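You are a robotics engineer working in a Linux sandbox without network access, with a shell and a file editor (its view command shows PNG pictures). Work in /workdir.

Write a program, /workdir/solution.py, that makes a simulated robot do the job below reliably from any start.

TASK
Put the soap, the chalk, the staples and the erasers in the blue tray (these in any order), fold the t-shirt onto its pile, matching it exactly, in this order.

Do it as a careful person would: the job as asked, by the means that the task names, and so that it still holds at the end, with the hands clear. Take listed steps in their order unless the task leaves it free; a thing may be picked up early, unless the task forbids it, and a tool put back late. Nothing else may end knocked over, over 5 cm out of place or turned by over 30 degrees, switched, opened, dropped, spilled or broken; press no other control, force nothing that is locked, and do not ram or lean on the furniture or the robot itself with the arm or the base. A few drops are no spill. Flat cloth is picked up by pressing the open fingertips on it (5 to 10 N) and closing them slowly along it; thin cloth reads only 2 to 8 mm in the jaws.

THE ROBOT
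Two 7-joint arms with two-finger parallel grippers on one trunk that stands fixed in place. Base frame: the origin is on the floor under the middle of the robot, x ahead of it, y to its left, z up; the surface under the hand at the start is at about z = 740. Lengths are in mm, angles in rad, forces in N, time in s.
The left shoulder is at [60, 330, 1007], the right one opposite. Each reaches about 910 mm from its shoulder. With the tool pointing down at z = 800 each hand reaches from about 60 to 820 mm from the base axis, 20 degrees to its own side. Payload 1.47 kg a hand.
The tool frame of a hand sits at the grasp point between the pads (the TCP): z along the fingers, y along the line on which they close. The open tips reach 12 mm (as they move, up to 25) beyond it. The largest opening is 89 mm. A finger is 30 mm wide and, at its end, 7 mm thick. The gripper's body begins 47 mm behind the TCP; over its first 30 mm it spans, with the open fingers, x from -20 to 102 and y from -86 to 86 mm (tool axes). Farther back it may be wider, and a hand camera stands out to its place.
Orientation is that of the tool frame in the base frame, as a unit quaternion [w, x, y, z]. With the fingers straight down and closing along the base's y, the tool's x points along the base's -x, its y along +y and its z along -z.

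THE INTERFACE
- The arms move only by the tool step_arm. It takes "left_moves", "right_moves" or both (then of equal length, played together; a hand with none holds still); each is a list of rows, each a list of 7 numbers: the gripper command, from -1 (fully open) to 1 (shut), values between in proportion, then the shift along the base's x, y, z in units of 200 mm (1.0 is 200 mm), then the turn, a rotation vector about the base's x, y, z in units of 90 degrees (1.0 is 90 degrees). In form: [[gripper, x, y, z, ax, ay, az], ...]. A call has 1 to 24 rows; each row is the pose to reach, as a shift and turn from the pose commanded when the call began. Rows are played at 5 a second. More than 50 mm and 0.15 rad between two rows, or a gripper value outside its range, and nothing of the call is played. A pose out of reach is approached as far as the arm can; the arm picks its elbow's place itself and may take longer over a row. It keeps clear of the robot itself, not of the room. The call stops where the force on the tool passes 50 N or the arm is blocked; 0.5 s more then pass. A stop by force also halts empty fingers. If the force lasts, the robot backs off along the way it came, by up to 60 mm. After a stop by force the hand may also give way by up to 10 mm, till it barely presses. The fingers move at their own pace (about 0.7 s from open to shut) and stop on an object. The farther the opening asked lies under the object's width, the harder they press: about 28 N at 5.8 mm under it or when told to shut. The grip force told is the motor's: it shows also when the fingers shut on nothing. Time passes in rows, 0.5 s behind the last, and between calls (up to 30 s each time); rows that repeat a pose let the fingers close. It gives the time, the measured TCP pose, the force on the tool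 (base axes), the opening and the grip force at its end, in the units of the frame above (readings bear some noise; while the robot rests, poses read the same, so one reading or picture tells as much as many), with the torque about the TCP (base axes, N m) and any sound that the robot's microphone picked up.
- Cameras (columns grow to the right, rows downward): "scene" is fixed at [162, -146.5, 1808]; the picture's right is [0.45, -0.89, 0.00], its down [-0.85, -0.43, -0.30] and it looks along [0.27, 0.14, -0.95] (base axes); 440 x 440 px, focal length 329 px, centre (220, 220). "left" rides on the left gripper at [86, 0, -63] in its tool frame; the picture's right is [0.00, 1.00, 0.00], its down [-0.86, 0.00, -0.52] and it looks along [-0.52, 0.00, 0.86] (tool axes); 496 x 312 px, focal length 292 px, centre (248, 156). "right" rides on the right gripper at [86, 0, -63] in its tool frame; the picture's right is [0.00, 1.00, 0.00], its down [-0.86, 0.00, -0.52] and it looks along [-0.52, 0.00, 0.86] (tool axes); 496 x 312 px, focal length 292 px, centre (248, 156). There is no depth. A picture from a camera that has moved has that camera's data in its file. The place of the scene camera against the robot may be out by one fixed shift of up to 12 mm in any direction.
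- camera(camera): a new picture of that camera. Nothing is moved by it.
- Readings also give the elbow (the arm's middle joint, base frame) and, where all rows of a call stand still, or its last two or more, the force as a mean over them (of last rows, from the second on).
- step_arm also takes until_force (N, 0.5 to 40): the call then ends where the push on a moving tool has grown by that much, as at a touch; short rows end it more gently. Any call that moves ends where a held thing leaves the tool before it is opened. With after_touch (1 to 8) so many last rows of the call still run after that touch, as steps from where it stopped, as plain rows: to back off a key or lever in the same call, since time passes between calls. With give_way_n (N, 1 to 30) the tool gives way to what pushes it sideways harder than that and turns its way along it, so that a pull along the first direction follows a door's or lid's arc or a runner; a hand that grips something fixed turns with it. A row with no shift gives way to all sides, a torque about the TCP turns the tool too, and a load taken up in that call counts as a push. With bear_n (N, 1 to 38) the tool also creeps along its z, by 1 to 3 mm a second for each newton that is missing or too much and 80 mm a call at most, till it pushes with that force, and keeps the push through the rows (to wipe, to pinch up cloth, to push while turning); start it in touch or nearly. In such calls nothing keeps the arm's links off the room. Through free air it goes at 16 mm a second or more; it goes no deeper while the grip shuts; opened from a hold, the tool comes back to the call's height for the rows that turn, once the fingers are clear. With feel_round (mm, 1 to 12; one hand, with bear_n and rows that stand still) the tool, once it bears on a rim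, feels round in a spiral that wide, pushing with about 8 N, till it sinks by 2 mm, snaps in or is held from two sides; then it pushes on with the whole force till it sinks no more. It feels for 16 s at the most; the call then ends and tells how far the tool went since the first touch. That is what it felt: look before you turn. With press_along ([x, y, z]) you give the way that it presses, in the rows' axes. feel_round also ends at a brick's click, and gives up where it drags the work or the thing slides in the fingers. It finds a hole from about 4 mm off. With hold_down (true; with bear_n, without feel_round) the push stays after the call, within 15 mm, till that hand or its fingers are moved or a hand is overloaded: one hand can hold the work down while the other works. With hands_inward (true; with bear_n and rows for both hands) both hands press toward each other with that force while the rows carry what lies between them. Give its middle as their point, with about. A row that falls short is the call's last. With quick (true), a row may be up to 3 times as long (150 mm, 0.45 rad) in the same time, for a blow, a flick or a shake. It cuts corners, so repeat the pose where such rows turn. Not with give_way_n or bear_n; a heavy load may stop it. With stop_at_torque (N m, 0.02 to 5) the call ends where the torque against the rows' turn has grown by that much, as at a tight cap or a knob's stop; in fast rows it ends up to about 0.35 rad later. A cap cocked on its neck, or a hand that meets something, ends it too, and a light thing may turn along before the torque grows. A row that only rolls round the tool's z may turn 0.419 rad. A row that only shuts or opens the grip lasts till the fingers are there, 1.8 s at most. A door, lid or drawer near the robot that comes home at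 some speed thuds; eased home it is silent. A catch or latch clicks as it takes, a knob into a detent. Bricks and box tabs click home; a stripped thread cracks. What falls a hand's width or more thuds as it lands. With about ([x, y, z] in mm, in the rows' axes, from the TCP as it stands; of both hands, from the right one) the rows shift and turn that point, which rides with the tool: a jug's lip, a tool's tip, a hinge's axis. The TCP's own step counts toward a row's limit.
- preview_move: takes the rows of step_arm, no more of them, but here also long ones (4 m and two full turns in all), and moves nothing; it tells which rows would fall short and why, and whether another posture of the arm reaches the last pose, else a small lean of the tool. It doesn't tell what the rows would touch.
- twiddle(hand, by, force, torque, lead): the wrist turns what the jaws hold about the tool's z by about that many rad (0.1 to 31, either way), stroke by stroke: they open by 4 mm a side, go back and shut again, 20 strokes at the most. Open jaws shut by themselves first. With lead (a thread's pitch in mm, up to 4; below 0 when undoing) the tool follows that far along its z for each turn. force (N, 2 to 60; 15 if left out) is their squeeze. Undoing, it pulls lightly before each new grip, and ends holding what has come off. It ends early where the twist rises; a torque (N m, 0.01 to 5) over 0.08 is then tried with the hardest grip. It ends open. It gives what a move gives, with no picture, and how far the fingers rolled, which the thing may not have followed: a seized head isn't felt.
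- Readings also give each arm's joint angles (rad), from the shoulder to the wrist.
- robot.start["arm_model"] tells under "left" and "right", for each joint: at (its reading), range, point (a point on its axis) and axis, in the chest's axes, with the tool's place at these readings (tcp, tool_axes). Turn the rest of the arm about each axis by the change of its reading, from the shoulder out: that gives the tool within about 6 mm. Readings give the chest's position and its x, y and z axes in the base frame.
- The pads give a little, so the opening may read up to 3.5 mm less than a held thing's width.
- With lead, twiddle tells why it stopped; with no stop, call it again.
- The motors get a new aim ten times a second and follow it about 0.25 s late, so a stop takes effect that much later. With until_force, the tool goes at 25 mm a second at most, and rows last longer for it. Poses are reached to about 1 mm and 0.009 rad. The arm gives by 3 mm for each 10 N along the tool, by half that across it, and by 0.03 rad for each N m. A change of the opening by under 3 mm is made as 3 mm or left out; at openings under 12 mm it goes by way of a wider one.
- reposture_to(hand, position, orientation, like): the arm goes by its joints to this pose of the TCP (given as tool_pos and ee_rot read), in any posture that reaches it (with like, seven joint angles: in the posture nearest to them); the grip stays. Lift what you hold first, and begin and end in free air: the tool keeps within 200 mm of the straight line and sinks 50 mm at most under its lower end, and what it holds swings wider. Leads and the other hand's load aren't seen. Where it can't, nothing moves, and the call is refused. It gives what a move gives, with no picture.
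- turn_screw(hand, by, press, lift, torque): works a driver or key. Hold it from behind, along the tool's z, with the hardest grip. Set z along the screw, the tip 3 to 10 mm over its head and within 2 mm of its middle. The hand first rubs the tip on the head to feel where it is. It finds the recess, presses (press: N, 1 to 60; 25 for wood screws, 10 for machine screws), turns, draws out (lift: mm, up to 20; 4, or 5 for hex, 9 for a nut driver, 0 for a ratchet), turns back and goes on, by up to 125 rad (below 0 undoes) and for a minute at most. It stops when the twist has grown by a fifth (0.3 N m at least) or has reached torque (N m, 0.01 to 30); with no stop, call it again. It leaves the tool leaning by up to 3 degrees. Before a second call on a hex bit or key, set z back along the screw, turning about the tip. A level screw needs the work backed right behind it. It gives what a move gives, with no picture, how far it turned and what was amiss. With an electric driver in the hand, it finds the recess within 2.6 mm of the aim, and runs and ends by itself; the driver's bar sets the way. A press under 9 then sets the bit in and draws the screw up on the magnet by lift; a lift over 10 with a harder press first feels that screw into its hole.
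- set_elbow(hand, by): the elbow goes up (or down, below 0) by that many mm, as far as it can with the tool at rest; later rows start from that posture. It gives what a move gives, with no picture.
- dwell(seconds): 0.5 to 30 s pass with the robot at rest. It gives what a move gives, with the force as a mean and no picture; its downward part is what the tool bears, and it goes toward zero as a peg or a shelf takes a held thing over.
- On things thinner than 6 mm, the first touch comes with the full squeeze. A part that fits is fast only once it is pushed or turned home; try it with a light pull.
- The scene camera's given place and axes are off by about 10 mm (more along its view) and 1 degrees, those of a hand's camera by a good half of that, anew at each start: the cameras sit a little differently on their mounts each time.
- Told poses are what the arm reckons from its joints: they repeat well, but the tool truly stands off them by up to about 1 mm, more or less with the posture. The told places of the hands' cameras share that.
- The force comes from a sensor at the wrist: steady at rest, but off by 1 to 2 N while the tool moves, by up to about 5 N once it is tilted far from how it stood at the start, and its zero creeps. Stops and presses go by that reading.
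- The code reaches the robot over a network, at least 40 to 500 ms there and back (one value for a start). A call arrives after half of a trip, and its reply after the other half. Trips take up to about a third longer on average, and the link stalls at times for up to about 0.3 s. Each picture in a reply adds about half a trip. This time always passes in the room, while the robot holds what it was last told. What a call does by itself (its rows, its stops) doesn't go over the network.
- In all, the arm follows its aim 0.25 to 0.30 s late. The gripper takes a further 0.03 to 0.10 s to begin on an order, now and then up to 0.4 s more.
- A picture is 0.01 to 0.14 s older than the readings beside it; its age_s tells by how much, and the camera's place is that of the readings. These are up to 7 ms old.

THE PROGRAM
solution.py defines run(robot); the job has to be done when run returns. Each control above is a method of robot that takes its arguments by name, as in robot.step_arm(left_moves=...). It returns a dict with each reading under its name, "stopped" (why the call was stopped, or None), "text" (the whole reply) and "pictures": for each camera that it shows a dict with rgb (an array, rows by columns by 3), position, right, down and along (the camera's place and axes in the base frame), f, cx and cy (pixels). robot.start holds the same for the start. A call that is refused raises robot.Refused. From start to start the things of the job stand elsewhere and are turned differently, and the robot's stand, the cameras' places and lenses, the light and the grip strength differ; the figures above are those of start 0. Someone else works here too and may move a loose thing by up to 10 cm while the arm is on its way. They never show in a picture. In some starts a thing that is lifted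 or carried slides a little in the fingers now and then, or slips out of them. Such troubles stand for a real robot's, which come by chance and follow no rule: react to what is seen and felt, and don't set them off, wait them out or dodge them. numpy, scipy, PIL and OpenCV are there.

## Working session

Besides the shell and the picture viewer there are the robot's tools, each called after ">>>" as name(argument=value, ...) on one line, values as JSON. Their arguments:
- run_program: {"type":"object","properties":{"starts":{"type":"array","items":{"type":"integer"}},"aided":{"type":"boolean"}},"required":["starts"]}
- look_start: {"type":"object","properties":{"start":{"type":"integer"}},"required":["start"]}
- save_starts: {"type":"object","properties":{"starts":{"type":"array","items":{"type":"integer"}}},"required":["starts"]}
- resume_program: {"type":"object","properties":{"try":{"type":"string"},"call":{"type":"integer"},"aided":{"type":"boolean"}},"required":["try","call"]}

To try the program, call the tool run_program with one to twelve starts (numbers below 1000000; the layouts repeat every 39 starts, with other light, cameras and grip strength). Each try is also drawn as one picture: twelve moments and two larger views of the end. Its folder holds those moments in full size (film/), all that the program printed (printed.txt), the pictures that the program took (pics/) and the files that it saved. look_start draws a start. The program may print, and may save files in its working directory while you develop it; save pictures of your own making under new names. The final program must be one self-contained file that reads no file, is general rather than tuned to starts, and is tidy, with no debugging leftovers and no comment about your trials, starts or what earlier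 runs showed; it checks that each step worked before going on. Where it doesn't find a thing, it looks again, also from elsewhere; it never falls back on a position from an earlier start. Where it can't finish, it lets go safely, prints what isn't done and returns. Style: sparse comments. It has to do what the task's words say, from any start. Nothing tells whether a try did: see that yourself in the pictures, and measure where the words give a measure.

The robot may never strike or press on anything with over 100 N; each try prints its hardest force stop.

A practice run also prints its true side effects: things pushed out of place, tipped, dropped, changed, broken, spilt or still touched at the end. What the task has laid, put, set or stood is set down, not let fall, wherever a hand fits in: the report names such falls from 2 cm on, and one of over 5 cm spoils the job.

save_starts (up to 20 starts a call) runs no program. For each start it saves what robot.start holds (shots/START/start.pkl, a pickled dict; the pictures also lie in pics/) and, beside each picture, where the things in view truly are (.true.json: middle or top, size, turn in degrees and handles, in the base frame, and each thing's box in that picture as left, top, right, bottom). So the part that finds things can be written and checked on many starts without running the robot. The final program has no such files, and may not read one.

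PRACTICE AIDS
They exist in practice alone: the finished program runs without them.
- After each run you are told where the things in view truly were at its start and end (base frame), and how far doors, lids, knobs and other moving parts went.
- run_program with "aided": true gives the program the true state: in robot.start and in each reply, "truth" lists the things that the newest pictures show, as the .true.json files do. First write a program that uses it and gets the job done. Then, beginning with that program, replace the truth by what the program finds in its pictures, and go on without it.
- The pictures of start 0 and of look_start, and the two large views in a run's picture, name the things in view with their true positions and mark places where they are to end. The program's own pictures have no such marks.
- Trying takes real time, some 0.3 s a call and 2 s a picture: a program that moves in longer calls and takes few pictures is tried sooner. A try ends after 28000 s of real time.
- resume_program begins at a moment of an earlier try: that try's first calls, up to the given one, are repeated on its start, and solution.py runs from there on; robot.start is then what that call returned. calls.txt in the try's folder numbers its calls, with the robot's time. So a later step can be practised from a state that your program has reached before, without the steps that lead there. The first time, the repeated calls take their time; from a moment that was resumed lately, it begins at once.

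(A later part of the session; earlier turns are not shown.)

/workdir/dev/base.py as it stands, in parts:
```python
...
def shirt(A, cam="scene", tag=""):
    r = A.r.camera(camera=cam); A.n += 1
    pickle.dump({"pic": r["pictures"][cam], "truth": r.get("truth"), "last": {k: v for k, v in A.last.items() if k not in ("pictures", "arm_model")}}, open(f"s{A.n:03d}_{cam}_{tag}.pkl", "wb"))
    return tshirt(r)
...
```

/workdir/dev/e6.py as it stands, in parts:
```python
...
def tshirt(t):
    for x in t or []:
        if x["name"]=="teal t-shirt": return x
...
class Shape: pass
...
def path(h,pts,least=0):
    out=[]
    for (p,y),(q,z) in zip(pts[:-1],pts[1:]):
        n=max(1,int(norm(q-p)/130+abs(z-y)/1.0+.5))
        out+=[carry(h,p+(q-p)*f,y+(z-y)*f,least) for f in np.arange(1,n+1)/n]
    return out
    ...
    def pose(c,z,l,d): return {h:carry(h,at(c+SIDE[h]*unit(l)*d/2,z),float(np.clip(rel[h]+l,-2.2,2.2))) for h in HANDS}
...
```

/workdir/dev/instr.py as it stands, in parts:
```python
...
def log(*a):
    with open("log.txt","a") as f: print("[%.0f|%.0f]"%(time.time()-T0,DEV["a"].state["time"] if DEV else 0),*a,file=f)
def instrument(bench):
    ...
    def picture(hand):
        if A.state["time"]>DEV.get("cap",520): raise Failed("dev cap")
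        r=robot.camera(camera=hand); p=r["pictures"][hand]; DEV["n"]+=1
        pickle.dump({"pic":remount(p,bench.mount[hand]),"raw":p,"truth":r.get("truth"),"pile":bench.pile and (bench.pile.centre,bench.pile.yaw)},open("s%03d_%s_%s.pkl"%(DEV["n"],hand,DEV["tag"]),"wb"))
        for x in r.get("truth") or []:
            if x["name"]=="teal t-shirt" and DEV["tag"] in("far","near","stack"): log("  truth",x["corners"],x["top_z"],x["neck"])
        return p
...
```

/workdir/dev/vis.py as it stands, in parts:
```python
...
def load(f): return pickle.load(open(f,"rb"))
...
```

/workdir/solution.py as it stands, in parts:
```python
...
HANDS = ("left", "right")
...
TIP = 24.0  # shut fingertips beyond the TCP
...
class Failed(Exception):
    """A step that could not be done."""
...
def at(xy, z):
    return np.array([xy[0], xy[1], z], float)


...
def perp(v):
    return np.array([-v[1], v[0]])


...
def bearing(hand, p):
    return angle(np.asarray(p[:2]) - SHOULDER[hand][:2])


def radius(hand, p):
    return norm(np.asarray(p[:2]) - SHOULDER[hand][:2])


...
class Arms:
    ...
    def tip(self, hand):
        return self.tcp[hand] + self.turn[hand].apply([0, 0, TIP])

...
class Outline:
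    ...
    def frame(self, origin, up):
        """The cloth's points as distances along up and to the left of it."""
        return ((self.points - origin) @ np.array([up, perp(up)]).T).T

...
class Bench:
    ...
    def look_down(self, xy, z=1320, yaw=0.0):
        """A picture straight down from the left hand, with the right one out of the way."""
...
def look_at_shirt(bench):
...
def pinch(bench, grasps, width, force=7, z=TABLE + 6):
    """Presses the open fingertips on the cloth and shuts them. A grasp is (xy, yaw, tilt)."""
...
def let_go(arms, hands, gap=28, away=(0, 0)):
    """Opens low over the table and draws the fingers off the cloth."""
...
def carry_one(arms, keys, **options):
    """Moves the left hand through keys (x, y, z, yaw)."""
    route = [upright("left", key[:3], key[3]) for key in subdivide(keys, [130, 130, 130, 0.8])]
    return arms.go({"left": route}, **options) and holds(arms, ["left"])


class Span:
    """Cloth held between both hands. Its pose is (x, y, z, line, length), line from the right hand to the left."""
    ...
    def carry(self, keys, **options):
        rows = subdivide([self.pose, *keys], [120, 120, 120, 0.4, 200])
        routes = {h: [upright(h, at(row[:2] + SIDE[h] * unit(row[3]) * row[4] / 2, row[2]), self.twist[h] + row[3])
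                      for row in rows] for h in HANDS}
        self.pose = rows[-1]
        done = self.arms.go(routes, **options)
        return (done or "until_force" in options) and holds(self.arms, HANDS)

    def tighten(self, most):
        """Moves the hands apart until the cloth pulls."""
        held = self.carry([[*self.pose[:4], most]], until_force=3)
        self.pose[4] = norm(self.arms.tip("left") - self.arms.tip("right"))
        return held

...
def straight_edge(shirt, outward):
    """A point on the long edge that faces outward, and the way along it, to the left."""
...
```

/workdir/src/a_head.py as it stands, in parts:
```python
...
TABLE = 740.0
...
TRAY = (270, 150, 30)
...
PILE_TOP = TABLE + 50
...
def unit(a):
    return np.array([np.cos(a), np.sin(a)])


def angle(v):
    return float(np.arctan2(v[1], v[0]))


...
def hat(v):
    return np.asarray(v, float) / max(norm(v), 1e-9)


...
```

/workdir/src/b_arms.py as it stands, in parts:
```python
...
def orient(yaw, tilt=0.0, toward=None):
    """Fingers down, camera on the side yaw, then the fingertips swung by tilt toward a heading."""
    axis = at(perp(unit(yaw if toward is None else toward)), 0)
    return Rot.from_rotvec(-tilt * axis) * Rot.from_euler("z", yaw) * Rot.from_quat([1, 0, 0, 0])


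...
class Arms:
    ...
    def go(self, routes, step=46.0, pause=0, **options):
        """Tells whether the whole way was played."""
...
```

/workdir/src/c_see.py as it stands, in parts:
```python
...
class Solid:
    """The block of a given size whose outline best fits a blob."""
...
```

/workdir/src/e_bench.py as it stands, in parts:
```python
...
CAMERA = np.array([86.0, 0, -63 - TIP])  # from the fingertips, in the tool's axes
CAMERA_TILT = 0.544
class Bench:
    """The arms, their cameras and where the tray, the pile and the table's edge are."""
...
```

View /workdir/v/c.png

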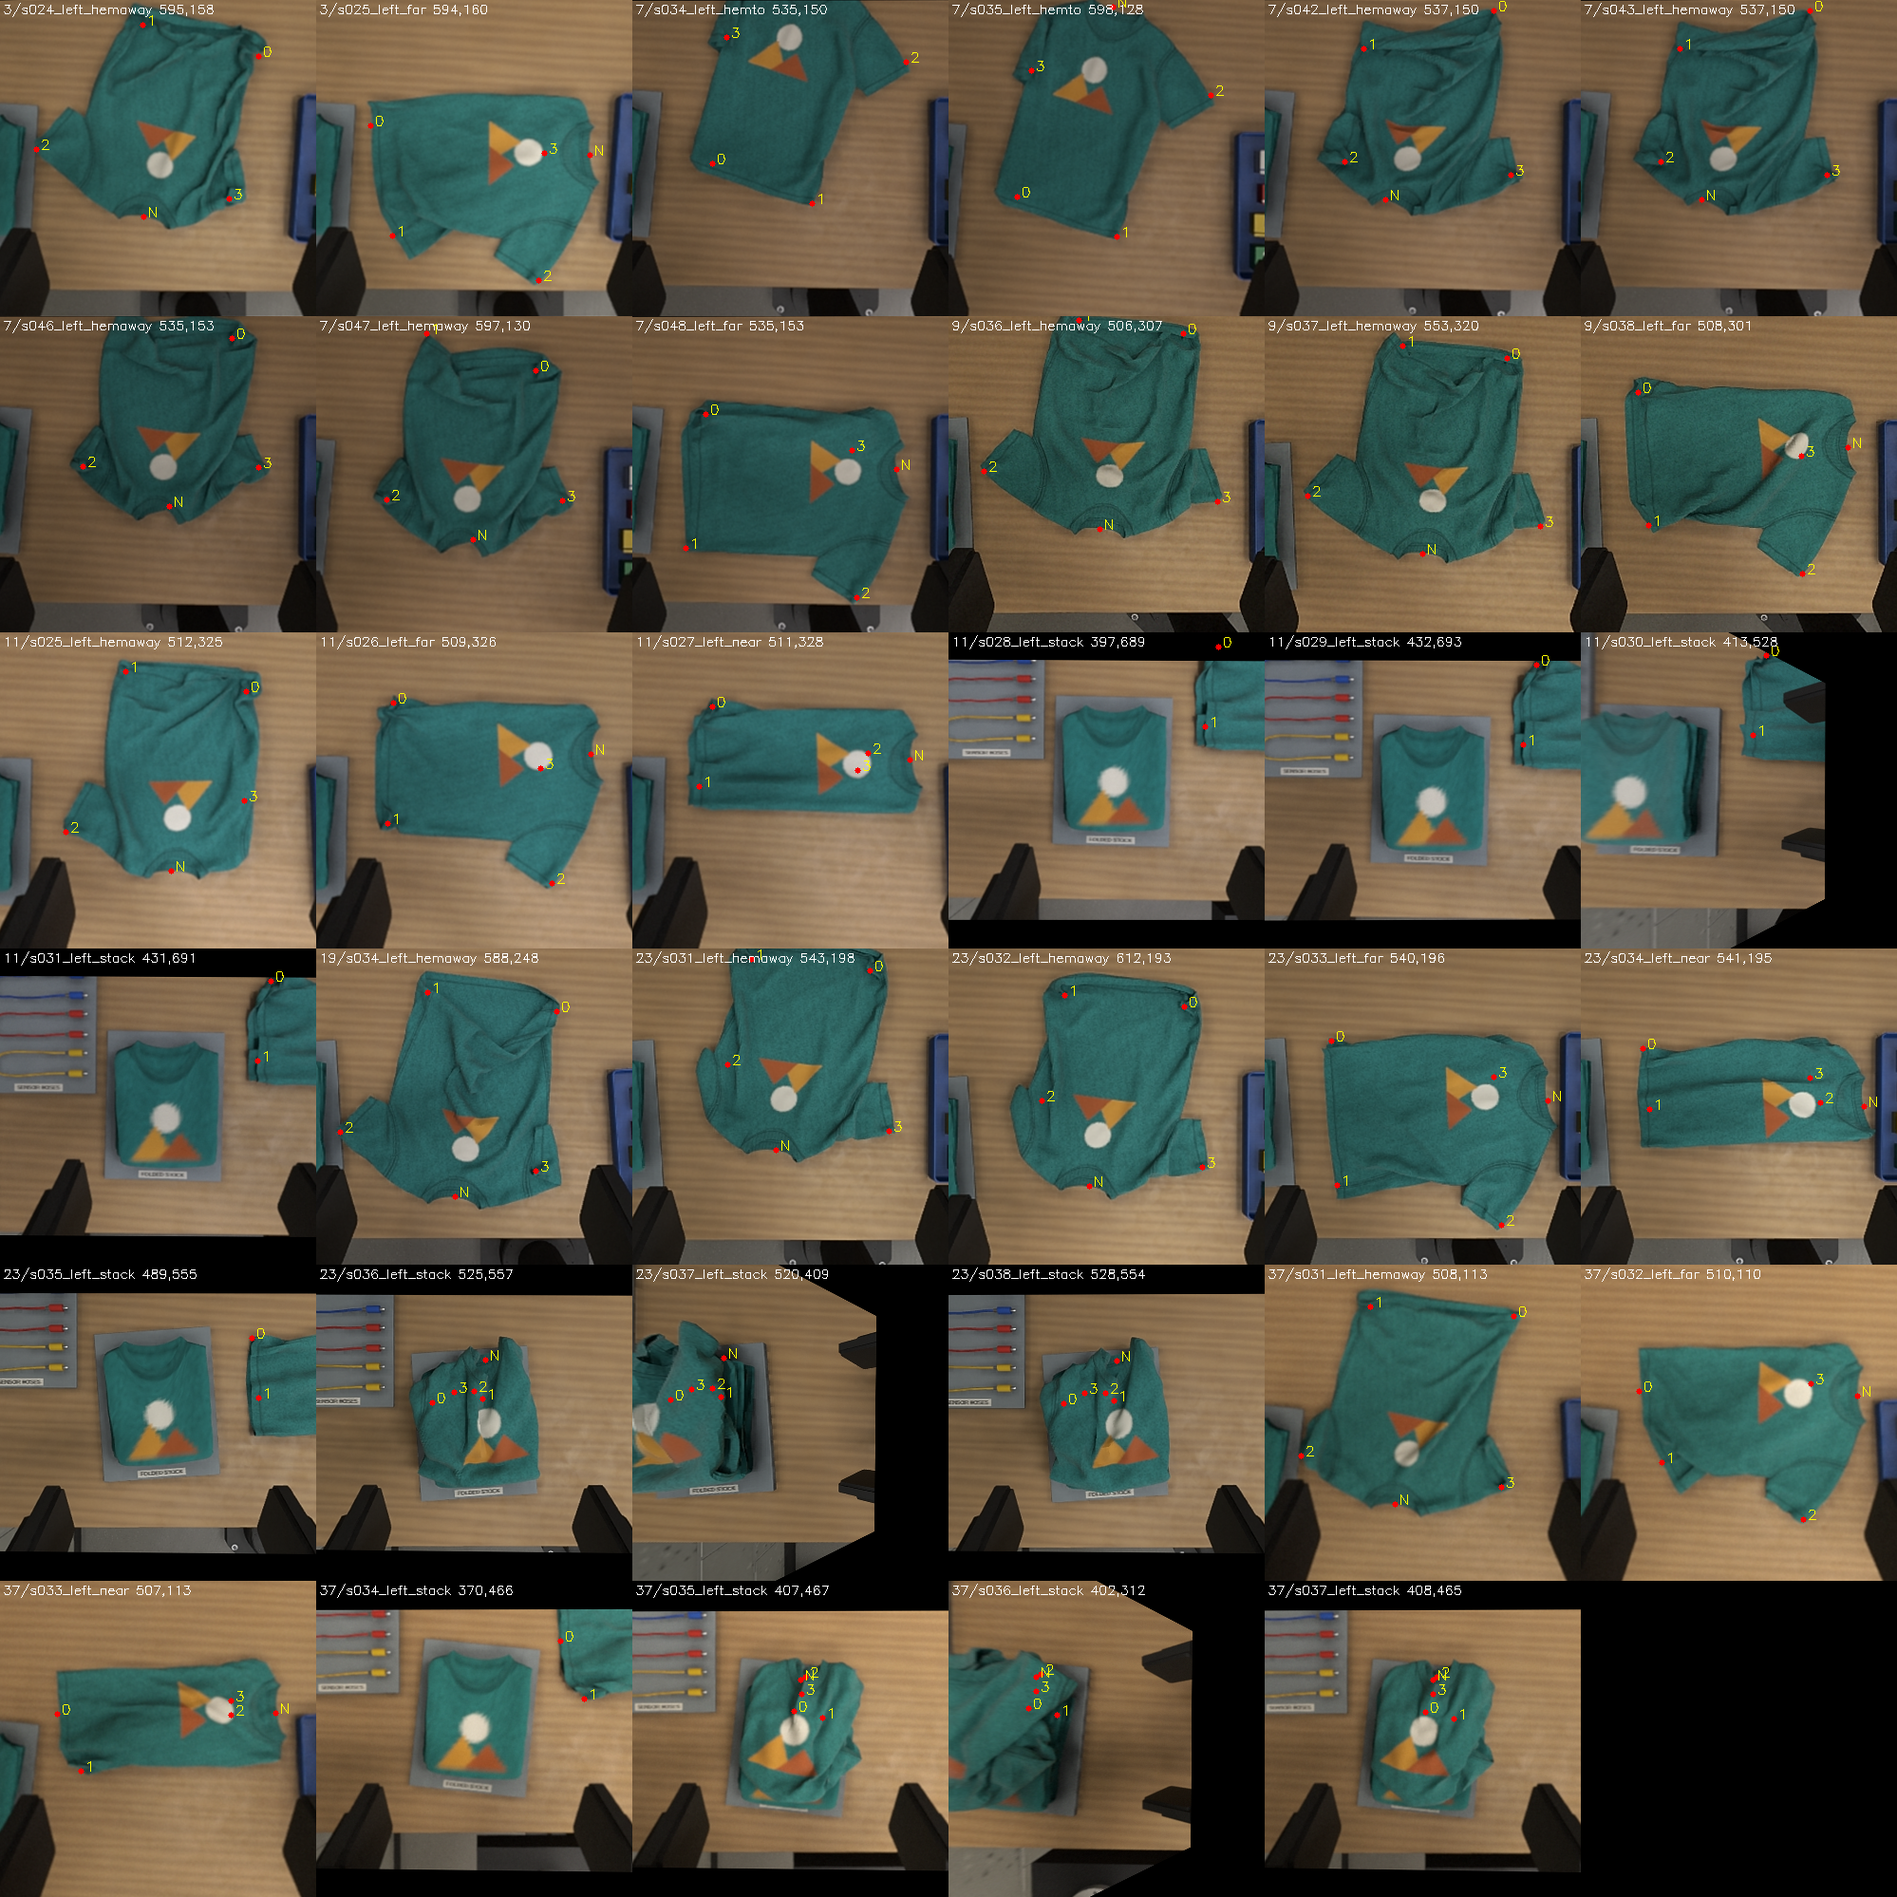

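```bash
cd /workdir; python3 - <<'E'
import pickle,glob
for f in ["runs/010_start23/s034_left_near.pkl","runs/010_start23/s036_left_stack.pkl"]:
    d=pickle.load(open(f,"rb"))
    for x in d["truth"]:
        if "shirt" in x["name"] or "pile" in x["name"] or "board" in x["name"]: print(x)
E
ls runs; ls runs/010_start23 | head -60; grep -n "" runs/010_start23/calls.txt | sed -n '1,3p;150,400p' | cut -c1-110 | tail -75; cat dev/kin.py
```

```text
{'name': 'teal t-shirt', 'centre': [561.0, 155.0, 749.0], 'corners': [[466.0, 375.0, 750.0], [485.0, -50.0, 755.0], [656.0, 6.0, 752.0], [651.0, 377.0, 748.0]], 'top_z': 772.0, 'own_corners': [[651.0, 377.0, 748.0], [537.0, 365.0, 741.0], [549.0, 40.0, 741.0], [595.0, 60.0, 747.0]], 'lies_open': 0.54, 'neck': [542.0, -42.0, 742.0]}
{'name': 'teal t-shirt', 'centre': [526.0, 547.0, 806.0], 'corners': [[444.0, 650.0, 802.0], [437.0, 454.0, 806.0], [651.0, 480.0, 804.0], [585.0, 661.0, 796.0]], 'top_z': 837.0, 'own_corners': [[564.0, 637.0, 796.0], [570.0, 541.0, 797.0], [585.0, 557.0, 791.0], [584.0, 596.0, 798.0]], 'lies_open': 0.28, 'neck': [644.0, 536.0, 791.0]}
{'name': 'folded teal t-shirt', 'centre': [527.0, 552.0, 779.0], 'size': [189.0, 229.0, 21.0], 'yaw': -85.0, 'tilt': 0, 'foot_top_z': [769.0, 790.0]}
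{'name': 'folded teal t-shirt', 'centre': [539.0, 559.0, 758.0], 'size': [189.0, 229.0, 21.0], 'yaw': -88.0, 'tilt': 0, 'foot_top_z': [746.0, 770.0]}
{'name': 'pile board', 'centre': [526.0, 557.0, 744.0], 'size': [220.0, 280.0, 8.0], 'yaw': -86.0, 'tilt': 0, 'foot_top_z': [740.0, 748.0]}
002_start1
004_start0
005_start0
005_start1
005_start2
005_start3
006_start17
006_start2
006_start4
006_start7
007_start15
008_start0
008_start1
008_start14
008_start18
008_start19
008_start23
008_start29
008_start3
008_start36
008_start6
008_start7
008_start9
009_start0
009_start1
009_start14
009_start18
009_start19
009_start23
009_start29
009_start3
009_start36
009_start6
009_start7
009_start9
010_start0
010_start1
010_start11
010_start14
010_start17
010_start18
010_start19
010_start23
010_start3
010_start37
010_start7
010_start9
calls.txt
film
film.png
log.txt
pics
printed.txt
s001_left_survey.pkl
s002_left_survey.pkl
s003_left_survey.pkl
s004_left_survey.pkl
s005_left_survey.pkl
s006_left_survey.pkl
s007_left_soap.pkl
s008_left_soap.pkl
s009_left_chalk.pkl
s010_left_chalk.pkl
s011_right_staples.pkl
s012_right_staples.pkl
s013_right_erasers.pkl
s014_right_erasers.pkl
s015_left_erasers.pkl
s016_left_erasers.pkl
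s017_left_long.pkl
s018_left_long.pkl
s019_left_diag.pkl
s020_left_shoulders.pkl
s021_left_shoulders.pkl
s022_left_shoulders.pkl
s023_left_shoulders.pkl
s024_left_shoulders.pkl
s025_left_shoulders.pkl
s026_left_long.pkl
s027_left_long.pkl
s028_left_diag.pkl
s029_left_shoulders.pkl
s030_left_shoulders.pkl
s031_left_hemaway.pkl
s032_left_hemaway.pkl
s033_left_far.pkl
s034_left_near.pkl
s035_left_stack.pkl
s036_left_stack.pkl
s037_left_stack.pkl
s038_left_stack.pkl
solution.py
1:1 4.5 s reposture_to
2:2 8.8 s reposture_to
3:3 10.8 s step_arm
150:150 328.1 s step_arm
151:151 330.1 s step_arm
152:152 334.1 s step_arm
153:153 335.9 s step_arm
154:154 340.8 s step_arm
155:155 341.9 s step_arm
156:156 343.4 s step_arm
157:157 347.5 s step_arm
158:158 347.7 s camera
159:159 349.1 s step_arm
160:160 349.3 s camera
161:161 354.2 s step_arm
162:162 357.3 s step_arm
163:163 362.3 s step_arm
164:164 363.5 s step_arm
165:165 367.2 s step_arm
166:166 368.3 s step_arm
167:167 370.5 s step_arm
168:168 373.9 s step_arm
169:169 374.1 s camera
170:170 378.1 s step_arm
171:171 380.3 s step_arm
172:172 382.6 s step_arm
173:173 383.6 s step_arm
174:174 386.3 s step_arm
175:175 387.4 s step_arm
176:176 388.8 s step_arm
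177:177 392.1 s step_arm
178:178 392.3 s camera
179:179 395.9 s step_arm
180:180 396.1 s camera
181:181 400.6 s step_arm
182:182 403.8 s step_arm
183:183 407.3 s step_arm
184:184 411.8 s step_arm
185:185 415.9 s step_arm
186:186 417.3 s step_arm
187:187 418.7 s step_arm
188:188 422.4 s step_arm
189:189 422.6 s camera
190:190 425.9 s step_arm
191:191 426.1 s camera
192:192 430.5 s step_arm
193:193 434.5 s step_arm
194:194 436.4 s step_arm
195:195 437.6 s step_arm
196:196 441.3 s step_arm
197:197 442.6 s step_arm
198:198 443.9 s step_arm
199:199 447.9 s step_arm
200:200 449.0 s step_arm
201:201 451.1 s step_arm
202:202 455.4 s step_arm
203:203 457.3 s step_arm
204:204 459.4 s step_arm
205:205 459.6 s camera
import numpy as np, pickle
from scipy.spatial.transform import Rotation as Rot
from scipy.optimize import least_squares
M=pickle.load(open('/workdir/shots/0/start.pkl','rb'))['arm_model']
def fk(h,q):
    m=M[h]; R=np.eye(3); t=np.zeros(3); pts=[]
    for a,p,ax,qi in zip(m['at'],m['point'],m['axis'],q):
        p=np.array(p); ax=np.array(ax); ax=ax/np.linalg.norm(ax)
        pts.append(R@p+t+[0,0,1007])
        Q=Rot.from_rotvec(ax*(qi-a)).as_matrix()
        t=R@(p-Q@p)+t; R=R@Q
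    return R@np.array(m['tcp'])+t+[0,0,1007], R@np.array(m['tool_axes']).T, np.array(pts)
def ik(h,p,R,q0=None):
    lo,hi=np.array(M[h]['range']).T
    q0=np.array([0,-0.3,0,1.5,0,1.3,0] if q0 is None else q0,float)
    def f(q):
        P,Rr,_=fk(h,q)
        return np.r_[P-p,200*(Rot.from_matrix(Rr)*R.inv()).as_rotvec(),0.5*(q-q0)]
    r=least_squares(f,np.clip(q0,lo+.03,hi-.03),bounds=(lo+.02,hi-.02))
    return r.x,np.linalg.norm(r.fun[:6]),fk(h,r.x)[2]
if __name__=='__main__':
    np.set_printoptions(precision=2,suppress=True,linewidth=150)
    for h in M:
        for q in ([0,0,0,0,0,0,0],[0,0,0,1.57,0,1.57,0],[0.5,0,0,1.57,0,1.57,0],[0,0.5,0,1.57,0,1.57,0],[0,0,0,2.8,0,1.57,0]):
            P,R,pts=fk(h,q); print(h,q,P,R[:,2],R[:,0],'elbow',pts[3],'wrist',pts[4],np.linalg.norm(pts[4]-pts[0]))
```

```bash
cd /workdir; ls runs/009_start*/s*.pkl | sed 's/.*left_//;s/.*right_//' | sort | uniq -c; python3 - <<'E'
import pickle,glob,cv2,numpy as np,sys
sys.path.insert(0,'dev'); from vis import *
ims=[]
fs=[]
for r in sorted(glob.glob("runs/009_start*")):
    f=sorted(glob.glob(r+"/s*.pkl"))
    d=load(f[-1]); S=tshirt(d)
    if S and S["centre"][2]>780: print(r,f[-3:],S["top_z"])
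E
grep -n "def transfer" -A28 runs/009_start3/solution.py | cut -c1-200
```

```text
     12 cal0.pkl
     12 cal1.pkl
     10 cal2.pkl
     18 carry.pkl
     12 chalk.pkl
     11 diag.pkl
      9 end.pkl
      9 endside.pkl
     10 erasers.pkl
     10 heap.pkl
      8 hem.pkl
     23 long.pkl
      9 packet.pkl
     14 shoulders.pkl
     20 side.pkl
     20 sleeve.pkl
     10 soap.pkl
     12 staples.pkl
runs/009_start0 ['runs/009_start0/s019_right_carry.pkl', 'runs/009_start0/s020_left_end.pkl', 'runs/009_start0/s021_left_endside.pkl'] 855.0
runs/009_start14 ['runs/009_start14/s021_right_carry.pkl', 'runs/009_start14/s022_left_end.pkl', 'runs/009_start14/s023_left_endside.pkl'] 848.0
runs/009_start18 ['runs/009_start18/s021_right_carry.pkl', 'runs/009_start18/s022_left_end.pkl', 'runs/009_start18/s023_left_endside.pkl'] 847.0
runs/009_start23 ['runs/009_start23/s025_right_carry.pkl', 'runs/009_start23/s026_left_end.pkl', 'runs/009_start23/s027_left_endside.pkl'] 845.0
runs/009_start29 ['runs/009_start29/s021_right_carry.pkl', 'runs/009_start29/s022_left_end.pkl', 'runs/009_start29/s023_left_endside.pkl'] 855.0
runs/009_start3 ['runs/009_start3/s021_right_carry.pkl', 'runs/009_start3/s022_left_end.pkl', 'runs/009_start3/s023_left_endside.pkl'] 846.0
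runs/009_start36 ['runs/009_start36/s020_right_carry.pkl', 'runs/009_start36/s021_left_end.pkl', 'runs/009_start36/s022_left_endside.pkl'] 832.0
runs/009_start6 ['runs/009_start6/s022_right_carry.pkl', 'runs/009_start6/s023_left_end.pkl', 'runs/009_start6/s024_left_endside.pkl'] 826.0
runs/009_start7 ['runs/009_start7/s020_right_carry.pkl', 'runs/009_start7/s021_left_end.pkl', 'runs/009_start7/s022_left_endside.pkl'] 844.0
```

```bash
cd /workdir; python3 - <<'E'
import pickle,glob,cv2,numpy as np,sys
sys.path.insert(0,'dev'); from vis import *
rows=[]
for k in (0,14,18,23,3,36,6,7):
    r="runs/009_start%d"%k; row=[]
    for t in ("packet","carry","end"):
        d=load(sorted(glob.glob(r+"/s*_%s.pkl"%t))[-1 if t!="carry" else 0]); row.append(d["pic"]["rgb"][:,:,::-1][:, 88:408] )
    rows.append(np.hstack(row))
cv2.imwrite("v/a.png",np.vstack([np.hstack(rows[i:i+2]) for i in range(0,8,2)]))
E
```

```text
(no output)
```

View /workdir/v/a.png

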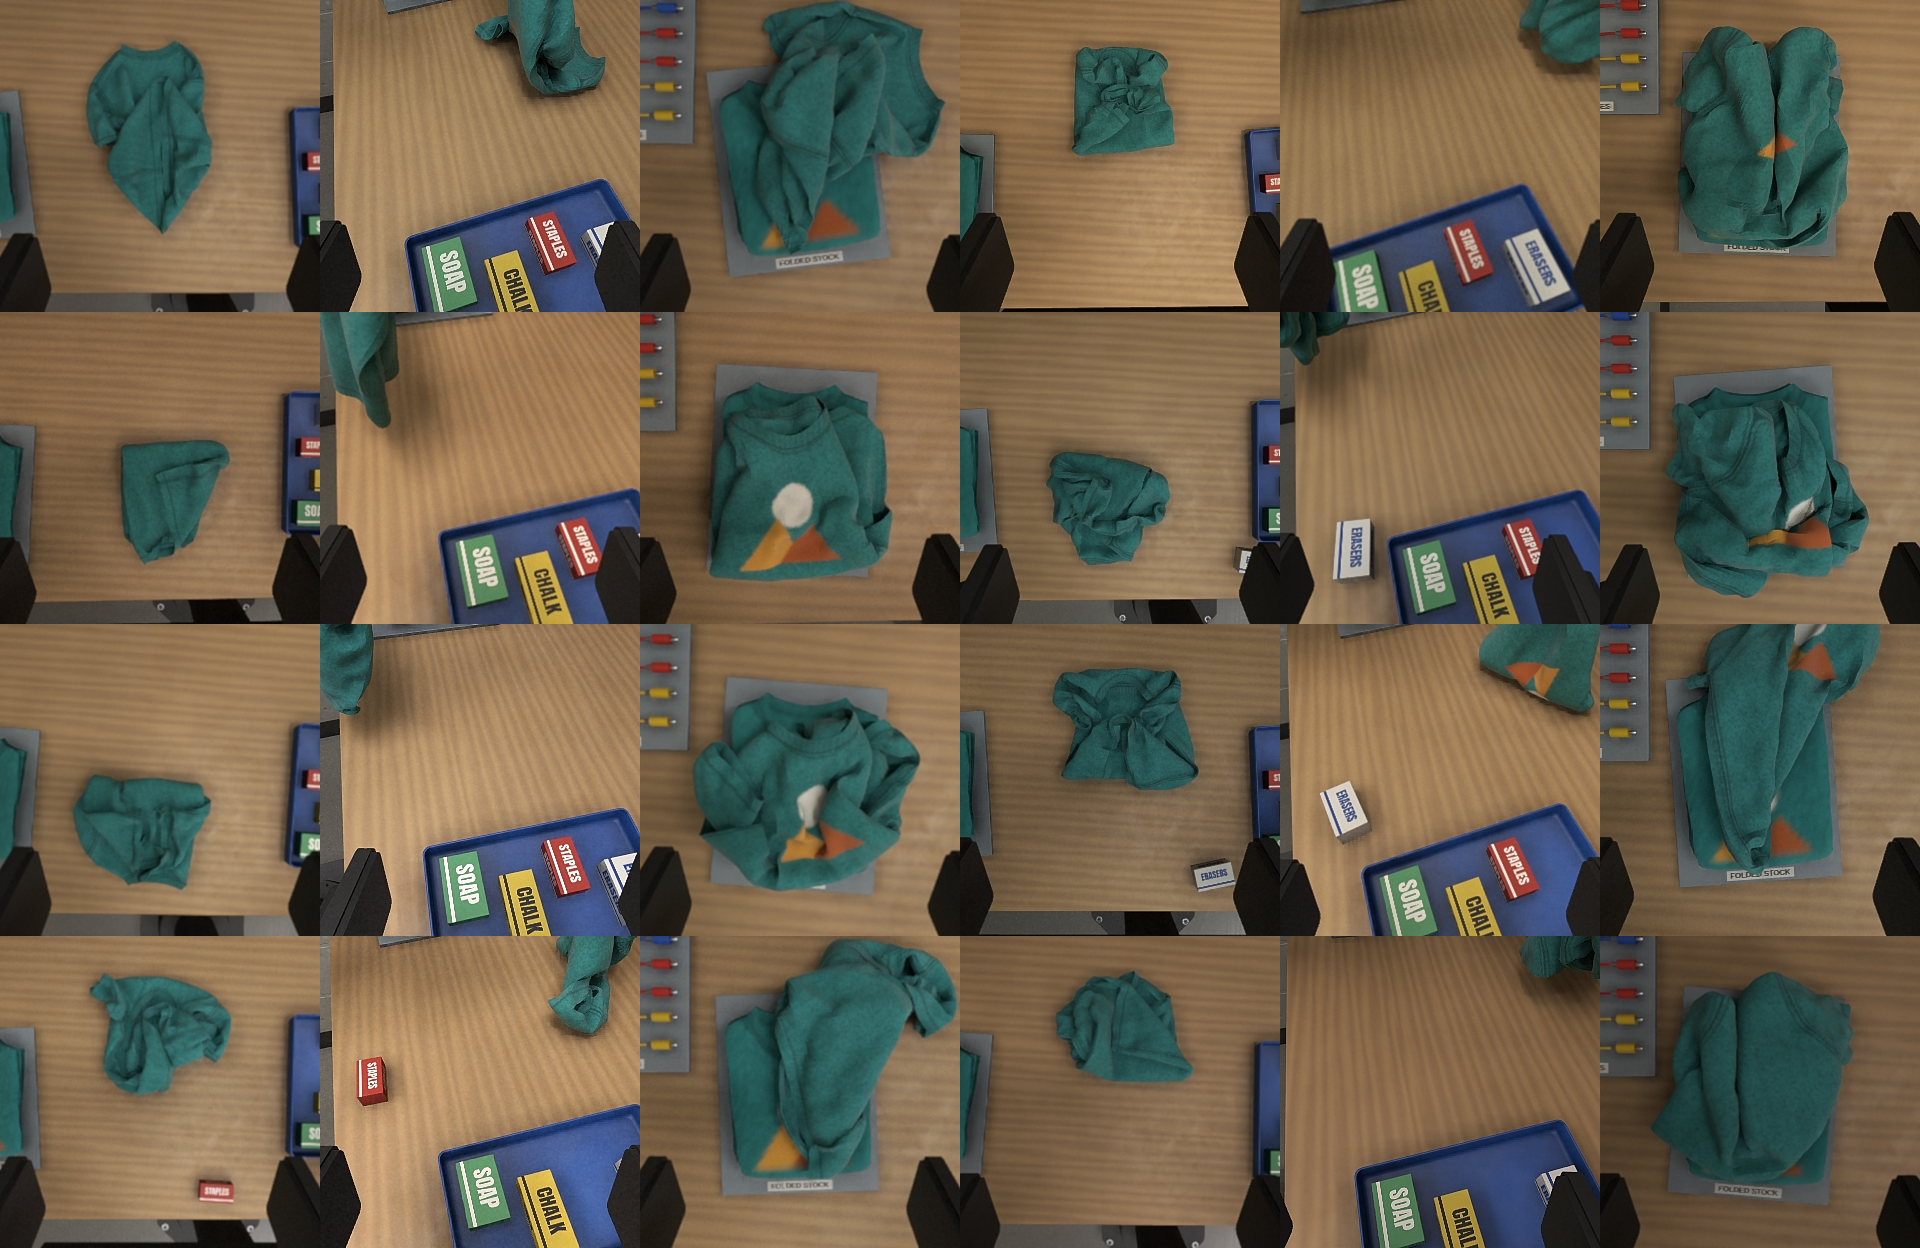

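```bash
cd /workdir; for k in 23 37 11; do head -3 runs/010_start$k/log.txt | cut -c1-300;  grep -n camera runs/010_start$k/calls.txt | tail -7 | tr '\n' ' '; grep "bear\|unti" runs/010_start$k/log.txt | tail -12 | cut -c1-200; done; cat dev/build.sh; cat dev/m.py; for k in 3 7 9 19; do echo $k; tail -5 runs/010_start$k/log.txt | cut -c1-220; done
```

```text
[0|0] {'line': 36, 'half': 74, 'lift': 150}
[33|25] mount [-5.55 -4.68 -5.67 -0.    0.01  0.01] edge 288.0594561184863 pile [525.94 552.93] 0.10651928807807276 tray [ 544.16 -136.76] -0.005683347786898274
[62|49]   STOP stopped in row 1 (left hand): the force on the tool changed by as much as was asked; the commanded pose now lies on the row's line, as far along as the tool got [] [('l', [452.0, -135.0, 751.0], [1.363, 0.813, -0.627, 1.597, 0.569, 0.916, -1.049])]
160:160 349.3 s camera 169:169 374.1 s camera 178:178 392.3 s camera 180:180 396.1 s camera 189:189 422.6 s camera 191:191 426.1 s camera 205:205 459.6 s camera [1166|251]    bear l:[414, 180, 746] F[0.7, 0.6, 6.7] o4.5
[1336|273]    bear l:[801, 364, 746] F[0.0, 0.3, 6.6] o3.9 r:[416, 179, 744] F[-0.2, -0.8, 7.2] o2.4
[1387|279]    unti l:[264, 346, 1030] F[0.9, -1.1, 0.7] o3.9 r:[300, -101, 1030] F[0.4, 1.0, -0.4] o2.4
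[1501|301]    bear l:[452, 296, 745] F[-0.9, -0.2, 7.0] o3.3 r:[425, 128, 745] F[-0.4, -0.5, 6.0] o3.3
[1542|306]    unti l:[283, 331, 1172] F[0.6, -2.5, 0.5] o3.3 r:[255, 146, 1171] F[0.5, 2.8, -0.1] o3.3
[1642|330]    bear l:[502, 304, 745] F[-0.9, 0.1, 6.6] o3.3 r:[457, 120, 744] F[-0.7, -1.2, 7.6] o3.6
[1686|336]    unti l:[285, 346, 1172] F[0.5, -2.6, 0.6] o3.3 r:[252, 133, 1171] F[0.4, 3.1, 0.0] o3.6
[1806|357]    bear l:[834, 58, 751] F[-0.5, 1.2, 6.9] o2.7 r:[480, 121, 743] F[0.5, 2.2, 6.0] o3.6
[1862|364]    unti l:[266, 378, 1091] F[0.9, -0.4, 0.3] o2.7 r:[268, 8, 1099] F[0.1, 0.8, -0.4] o3.3
[1945|380]    bear l:[482, 355, 744] F[0.9, 0.7, 6.2] o3.3 r:[492, -31, 743] F[0.3, 0.1, 6.7] o3.6
[1997|384]    unti l:[610, 367, 892] F[1.0, -0.6, 0.6] o3.3 r:[620, -38, 891] F[-0.3, 1.0, 0.2] o3.3
[2107|404]    bear l:[568, 190, 745] F[1.3, 0.7, 8.5] o6.9
[0|0] {'line': 36, 'half': 74, 'lift': 150}
[36|29] mount [-11.81  -3.81  -8.47  -0.01   0.02  -0.  ] edge 188.3234186303626 pile [411.4  461.71] -0.05424593119932197 tray [ 419.6  -222.84] 0.05382533979517401
[83|72]   STOP stopped in row 1 (left hand): the force on the tool changed by as much as was asked; the commanded pose now lies on the row's line, as far along as the tool got [] [('l', [326.0, -228.0, 753.0], [1.529, 0.806, -0.518, 1.543, 0.459, 0.922, -0.661])]
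162:162 369.8 s camera 171:171 393.2 s camera 180:180 413.0 s camera 182:182 417.0 s camera 191:191 442.7 s camera 193:193 446.4 s camera 207:207 478.6 s camera [1379|279]    unti l:[285, 255, 1169] F[0.5, -1.3, -0.1] o7.6 r:[254, 51, 1168] F[0.9, 0.9, -0.7] o1.9
[1490|300]    bear l:[754, 164, 748] F[-1.4, 0.0, 7.3] o4.1 r:[717, -4, 746] F[-0.8, 0.3, 6.1] o1.9
[1543|306]    unti l:[283, 250, 1170] F[-0.2, -3.3, -0.2] o4.1 r:[254, 53, 1170] F[0.9, 3.0, -0.2] o1.9
[1639|328]    bear l:[751, 179, 745] F[-1.2, 0.5, 7.5] o2.7 r:[727, 11, 745] F[-0.5, -0.6, 5.9] o1.9
[1692|335]    unti l:[282, 248, 1169] F[0.1, -2.3, -0.3] o2.7 r:[255, 57, 1168] F[0.7, 2.1, -0.1] o1.9
[1785|353]    bear l:[417, 299, 744] F[-1.3, -0.2, 7.4] o2.4 r:[347, 71, 743] F[-0.1, -1.4, 7.0] o2.4
[1830|359]    unti l:[289, 283, 1174] F[0.3, -1.6, -0.1] o2.4 r:[249, 20, 1171] F[0.8, 1.2, -0.4] o2.4
[1922|376]    bear l:[714, 3, 746] F[-0.7, 0.2, 6.0] o1.9 r:[360, 66, 744] F[0.0, -1.4, 7.0] o2.4
[1968|383]    unti l:[270, 300, 1094] F[0.7, -0.3, -0.1] o1.9 r:[269, -81, 1095] F[0.5, 0.0, -0.6] o2.4
[2048|399]    bear l:[466, 254, 744] F[1.6, -0.4, 5.8] o3.5 r:[470, -89, 743] F[0.7, 0.0, 6.0] o2.7
[2098|403]    unti l:[594, 263, 892] F[0.5, -0.6, -0.3] o3.5 r:[599, -96, 890] F[0.5, 0.0, -0.6] o2.7
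[2212|424]    bear l:[550, 120, 747] F[0.5, -0.2, 8.0] o7.6
[0|0] {'line': 48, 'half': 74, 'lift': 150}
[33|30] mount [-17.5    3.1   -5.62   0.01   0.     0.  ] edge 187.67329186126312 pile [436.73 671.43] -2.173971209273873e-06 tray [434.11 -36.45] 0.04110545623371831
[67|59]   STOP stopped in row 1 (left hand): the force on the tool changed by as much as was asked; the commanded pose now lies on the row's line, as far along as the tool got [] [('l', [342.0, -41.0, 752.0], [2.925, -0.763, -1.96, 2.185, -0.967, 0.89, 0.045])]
143:143 380.6 s camera 153:153 411.6 s camera 162:162 438.2 s camera 164:164 442.9 s camera 170:170 457.2 s camera 172:172 462.3 s camera 186:186 497.6 s camera [1195|284]    bear l:[681, 106, 745] F[-1.9, 0.8, 6.5] o4.1
[1361|312]    bear l:[777, 473, 746] F[-2.4, -1.2, 6.5] o3.2 r:[340, 287, 744] F[-0.4, -2.0, 7.6] o2.3
[1412|318]    unti l:[250, 487, 1030] F[0.2, -2.1, -0.3] o3.2 r:[289, -9, 1029] F[-0.3, 1.9, 0.3] o2.3
[1494|337]    bear l:[391, 451, 744] F[0.2, -0.1, 0.4] o2.3 r:[346, 283, 745] F[0.0, -0.8, 1.0] o2.3
[1531|342]    unti l:[286, 453, 1175] F[-0.1, -2.2, 0.2] o2.3 r:[255, 251, 1175] F[0.3, 1.3, -0.3] o2.3
[1621|362]    bear l:[380, 400, 743] F[-1.2, 0.2, 7.1] o2.0 r:[375, 200, 745] F[0.5, -1.6, 5.9] o4.1
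[1663|368]    unti l:[287, 464, 1173] F[-0.3, -2.7, -0.2] o2.0 r:[252, 239, 1172] F[0.3, 2.1, -0.2] o4.1
[1772|389]    bear l:[728, 176, 745] F[-0.2, 0.1, 7.8] o6.7 r:[380, 206, 743] F[0.1, -0.2, 6.8] o4.9
[1833|396]    unti l:[268, 495, 1093] F[0.2, -1.2, -0.3] o6.1 r:[269, 122, 1096] F[0.2, 0.7, 0.2] o4.3
[1976|423]    bear l:[494, 494, 744] F[-0.9, 0.0, 6.1] o4.1 r:[485, 118, 743] F[-0.2, -1.1, 7.5] o4.3
[2010|427]    unti l:[623, 498, 891] F[0.2, -0.9, -0.4] o4.1 r:[614, 106, 890] F[-0.4, 0.0, 0.2] o4.1
[2077|450]    bear l:[571, 326, 750] F[0.1, -0.1, 0.1] o0.0
cd /workdir; cat src/[a-i]_*.py dev/instr.py $1 > solution.py; python3 -m py_compile solution.py
import sys,glob,pickle,numpy as np,cv2
# m.py out scale cols files...
out,sc,cols=sys.argv[1],float(sys.argv[2]),int(sys.argv[3])
ims=[]
for f in sys.argv[4:]:
    im=pickle.load(open(f,'rb'))['pic']['rgb'][:,:,::-1].copy() if f.endswith('pkl') else cv2.imread(f)
    im=cv2.resize(im,None,fx=sc,fy=sc,interpolation=cv2.INTER_CUBIC if sc>1 else cv2.INTER_AREA)
    cv2.putText(im,f.split('/')[-1][:-4],(3,14),0,0.45,(0,255,255),1)
    ims.append(im)
w=max(i.shape[1] for i in ims)
rows=[]
for k in range(0,len(ims),cols):
    r=ims[k:k+cols]; h=max(i.shape[0] for i in r)
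    R=np.zeros((h,w*cols,3),np.uint8)
    for j,i in enumerate(r): R[:i.shape[0],j*w:j*w+i.shape[1]]=i
    rows.append(R)
cv2.imwrite(out,np.vstack(rows))
3
[1373|258]    unti l:[270, 344, 1094] F[0.0, -0.6, -0.2] o2.3 r:[269, -26, 1094] F[-0.7, 0.9, 0.2] o3.2
[1432|266] far -> True
[1437|271]   truth [[400.0, 284.0, 751.0], [359.0, 38.0, 745.0], [703.0, -31.0, 759.0], [701.0, 359.0, 749.0]] 771.0 [599.0, -58.0, 742.0]
[1459|277]    bear l:[521, 325, 744] F[-2.0, -0.1, 7.2] o3.2 r:[532, -45, 743] F[-2.3, -1.1, 8.3] o0.0
[1481|280] near -> False
7
[2387|469]    unti l:[270, 326, 1094] F[-0.3, 0.0, -0.3] o3.2 r:[268, -18, 1095] F[0.1, 0.2, -0.1] o4.1
[2432|475] far -> True
[2440|479]   truth [[301.0, 29.0, 744.0], [649.0, -31.0, 763.0], [655.0, 343.0, 752.0], [390.0, 354.0, 744.0]] 778.0 [545.0, -48.0, 742.0]
[2467|486]    bear l:[490, 336, 742] F[-2.6, 0.5, 8.4] o0.0 r:[465, -39, 743] F[0.4, 0.2, 7.0] o4.1
[2500|490] near -> False
9
[2413|465]    unti l:[269, 492, 1095] F[0.2, -0.9, 0.6] o1.9 r:[269, 115, 1095] F[-0.8, 1.4, 0.2] o2.9
[2466|472] far -> True
[2472|476]   truth [[320.0, 181.0, 747.0], [646.0, 95.0, 757.0], [682.0, 495.0, 762.0], [420.0, 482.0, 742.0]] 771.0 [558.0, 96.0, 742.0]
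[2536|487]    bear l:[497, 493, 742] F[-1.0, -0.4, 6.2] o0.0 r:[478, 117, 743] F[0.4, 0.2, 5.9] o6.4
[2562|491] near -> False
19
[1210|338]    unti l:[287, 418, 1171] F[-0.6, -2.4, 0.1] o2.4 r:[252, 190, 1170] F[0.4, 2.7, -0.4] o2.4
[1274|346] hemaway -> [ 0.99 -0.15]
[1283|351] {'collar_error': 1.1426639068248758, 'width': np.float64(277.79713061992953), 'neck': array([418.55, 283.93]), 'up': array([-0.99,  0.15]), 'hem': array([830.32, 222.39]), 'length': 416.34598082403016, 'sun_as
[1318|358]    bear l:[797, 132, 747] F[-1.5, 0.7, 6.9] o0.8 r:[422, 189, 743] F[0.0, 0.3, 7.1] o4.0
[1343|362] far -> False
```

```bash
cd /workdir; cat > dev/state.py <<'E'
STATES={392:dict(mount=[-5.55,-4.68,-5.67,0,.01,.01],edge=288,pile=(527,552,0.087),tray=(544,-137,0)),
        413:dict(mount=[-11.81,-3.81,-8.47,-.01,.02,0],edge=188,pile=(400,462,-0.054),tray=(420,-223,.05)),
        438:dict(mount=[-17.5,3.1,-5.62,.01,0,0],edge=188,pile=(436,671,0),tray=(434,-36,.04))}
def solid(x,y,yaw,size,foot):
    s=Solid.__new__(Solid); s.centre=np.array([x,y],float); s.yaw=yaw; s.axis=unit(yaw); s.size=size; s.foot=foot; return s
def setup(robot):
    bench=Bench(robot); instrument(bench); DEV["cap"]=5000
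    S=STATES[min(STATES,key=lambda t:abs(t-robot.start["time"]))]
    bench.mount["left"]=np.array(S["mount"],float); bench.edge=S["edge"]
    bench.pile=solid(*S["pile"],(233,189,15),PILE_TOP-22); bench.tray=solid(*S["tray"],TRAY,TABLE)
    return bench
def snap(bench,hand,tag):
    DEV["tag"]=tag; return bench.picture(hand)
def aim(bench,hand,target,eye):
    """hand's camera at eye looking at target"""
    d=hat(np.array(target,float)-eye); yaw=angle(d); el=np.arccos(-d[2])
    turn=orient(yaw,el+CAMERA_TILT)
    bench.arms.go({hand:[(np.array(eye,float)-turn.apply(CAMERA),turn,89)]})
E
python3 - <<'E'
import pickle,sys,numpy as np
sys.path.insert(0,'/workdir/dev')
from scipy.spatial.transform import Rotation as Rot
for k,f in ((23,"s034_left_near"),(37,"s033_left_near"),(11,"s027_left_near")):
    d=pickle.load(open(f"/workdir/runs/010_start{k}/{f}.pkl","rb")); p,r=d["pic"],d["raw"]
    A=np.array([r["right"],r["down"],r["along"]]).T; B=np.array([p["right"],p["down"],p["along"]]).T
    print(k,np.round(A.T@(p["position"]-r["position"]),2).tolist()+np.round(Rot.from_matrix(A.T@B).as_rotvec(),4).tolist())
E
```

```text
23 [-5.55, -4.68, -5.67, -0.0016, 0.007, 0.0068]
37 [-11.81, -3.81, -8.47, -0.0098, 0.0167, -0.0003]
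11 [-17.5, 3.1, -5.62, 0.0085, 0.0002, 0.0028]
```

```bash
cd /workdir; sed -i 's/0,.01,.01\]/-.0016,.007,.0068]/; s/-.01,.02,0\]/-.0098,.0167,-.0003]/; s/,.01,0,0\]/,.0085,.0002,.0028]/' dev/state.py
cat > dev/common.py <<'E'
def strip_frame(shirt):
    edge, way = straight_edge(shirt, np.array([1.0, 0]))
    other, back = straight_edge(shirt, np.array([-1.0, 0]))
    up = hat(way - back); up *= np.sign(up @ shirt.mark[1])
    middle = (edge + other) / 2
    top = middle + up * np.percentile(shirt.frame(middle, up)[0], 99.8)
    return top, up, abs((edge-other)@perp(up))
def half_span(bench,shirt,width=50,length=229):
    top,up,w=strip_frame(shirt); mid=top-up*(length+5); way=perp(up)
    log("strip",top,up,w)
    far,near=mid+way*(w/2-17),mid-way*(w/2-17); yaw=angle(way)
    grasps={"left":(far,yaw,0),"right":(near,yaw,0)}
    for _ in range(2):
        if pinch(bench,grasps,width,force=8,z=TABLE+10): return Span(bench,grasps)
    raise Failed("pinch")
def packet_rect(bench,shirt):
    c,(w,h),a=cv2.minAreaRect(shirt.points.astype(np.float32)); log("packet",np.round(c),round(w),round(h),round(a),"fill",shirt.area/w/h)
    return np.array(c),(w,h),np.radians(a)
def finish(bench,tag="stack"):
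    DEV["tag"]=tag
    bench.look_down(bench.pile.centre,1200)
    aim(bench,"left",at(bench.pile.centre,790),at(bench.pile.centre+[-130,-260],960)); bench.picture("left")
E
cat > dev/e1.py <<'E'
def run(robot):
    bench=setup(robot); A=bench.arms; P=bench.pile
    try:
        # reach of the right arm
        for x,y,z in ((315,540,810),(315,580,810),(405,520,810),(450,480,810),(520,470,1020),(600,400,1020),(640,420,1020),(520,440,1020)):
            out=[]
            for tilt in (0.9,1.1,1.3,1.5):
              for yaw in (bearing("right",(x,y)),np.pi/2):
                turn=orient(yaw,tilt); tcp=np.array([x,y,z])-turn.apply([0,0,TIP])
                row=[-1,*((tcp-A.tcp["right"])/200),*((turn*A.turn["right"].inv()).as_rotvec()/(np.pi/2))]
                r=robot.preview_move(right_moves=[[float(v) for v in row]])
                log(x,y,z,round(radius("right",(x,y))),tilt,round(yaw,2),r["text"][:200].replace("\n"," | "))
        DEV["tag"]="strip"; shirt=look_at_shirt(bench)
        span=half_span(bench,shirt)
        x,y,z,line,L=span.pose
        py=P.centre[1]-250; px=P.centre[0]
        ok=span.carry([[x,y,TABLE+130,line,L],[x,y,TABLE+270,line,L]],step=30,pause=1); log("lift",ok)
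        ok=span.carry([[px+110,py,TABLE+270,np.pi/2,L]],step=35,pause=2) and span.tighten(L+15); L=span.pose[4]; log("turn",ok,L)
        snap(bench,"left","hang")
        ok=span.carry([[px+100,py,TABLE+215,np.pi/2,L],[px-40,py,TABLE+50,np.pi/2,L],[px-110,py,TABLE+14,np.pi/2,L]],step=30); log("lay",ok)
        let_go(A,HANDS,away=(-10,0))
        DEV["tag"]="near"; shirt=look_at_shirt(bench); c,size,a=packet_rect(bench,shirt)
        edge,way=straight_edge(shirt,np.array([0,1.0])); way=-way; out=perp(way)
        xy=edge+way*((c-edge)@way)-12*out; yaw=angle(way)
        if pinch(bench,{"left":(xy,yaw,0)},60,force=8,z=TABLE+14):
            goal=P.centre+perp(P.axis)*(94-8)
            step=P.centre-perp(P.axis)*(94+35)
            aim(bench,"right",at(step,770),at(step+[-150,-300],980))
            carry_one(A,[[*A.tip("left"),yaw],[*step,PILE_TOP+30,P.yaw]],step=20); snap(bench,"right","d1")
            carry_one(A,[[*A.tip("left"),P.yaw],[*P.centre,PILE_TOP+22,P.yaw]],step=20); snap(bench,"right","d2")
            carry_one(A,[[*A.tip("left"),P.yaw],[*goal,PILE_TOP+10,P.yaw]],step=20); snap(bench,"right","d3")
            let_go(A,["left"],gap=40,away=10*perp(P.axis))
        finish(bench)
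    except Exception:
        import traceback; log(traceback.format_exc())
E
cat > dev/bx.sh <<'E'
cd /workdir; cat src/[a-i]_*.py dev/instr.py dev/state.py dev/common.py $1 > solution.py; python3 -m py_compile solution.py
E
sh dev/bx.sh dev/e1.py
```

```text
(no output)
```

>>> resume_program(try="010_start23", call=178, aided=true)

```text
start 23: the program ran to its end; ended at 422 s after 74 calls; force stops 0; side effects: none; picture: runs/011_start23/film.png
truly, at the start (base frame, mm): soap middle [350.0, 363.0, 754.0], turned -104.0 degrees; soft tray top [544.0, -138.0, 744.0], turned -90.0 degrees; chalk middle [386.0, 262.0, 752.0], turned -70.0 degrees; staples middle [380.0, 154.0, 753.0], turned -118.0 degrees; erasers middle [376.0, 24.0, 755.0], turned -71.0 degrees; teal t-shirt middle [600.0, 200.0, 775.0], its own corners (two of the hem, then the upper outer ends) [[593.0, 156.0, 741.0], [573.0, 206.0, 742.0], [590.0, 316.0, 741.0], [658.0, 161.0, 741.0]], the middle of its top edge [601.0, 230.0, 796.0], 18% lying open; blue tray middle [544.0, -138.0, 755.0], turned -90.0 degrees
truly, at the end (base frame, mm): soap middle [449.0, -135.0, 758.0], turned -91.0 degrees; soft tray top [541.0, -138.0, 744.0], turned -90.0 degrees; chalk middle [512.0, -137.0, 756.0], turned -91.0 degrees; staples middle [569.0, -137.0, 757.0], turned -90.0 degrees; erasers middle [628.0, -138.0, 759.0], turned -90.0 degrees; teal t-shirt middle [551.0, 162.0, 749.0], its own corners (two of the hem, then the upper outer ends) [[633.0, 378.0, 746.0], [520.0, 348.0, 742.0], [540.0, 58.0, 741.0], [594.0, 60.0, 746.0]], the middle of its top edge [505.0, -9.0, 742.0], 51% lying open; blue tray middle [541.0, -138.0, 755.0], turned -90.0 degrees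; folded teal t-shirt middle [529.0, 552.0, 779.0], turned -85.0 degrees; folded teal t-shirt middle [541.0, 560.0, 758.0], turned -87.0 degrees; pile board middle [526.0, 557.0, 744.0], turned -86.0 degrees
```

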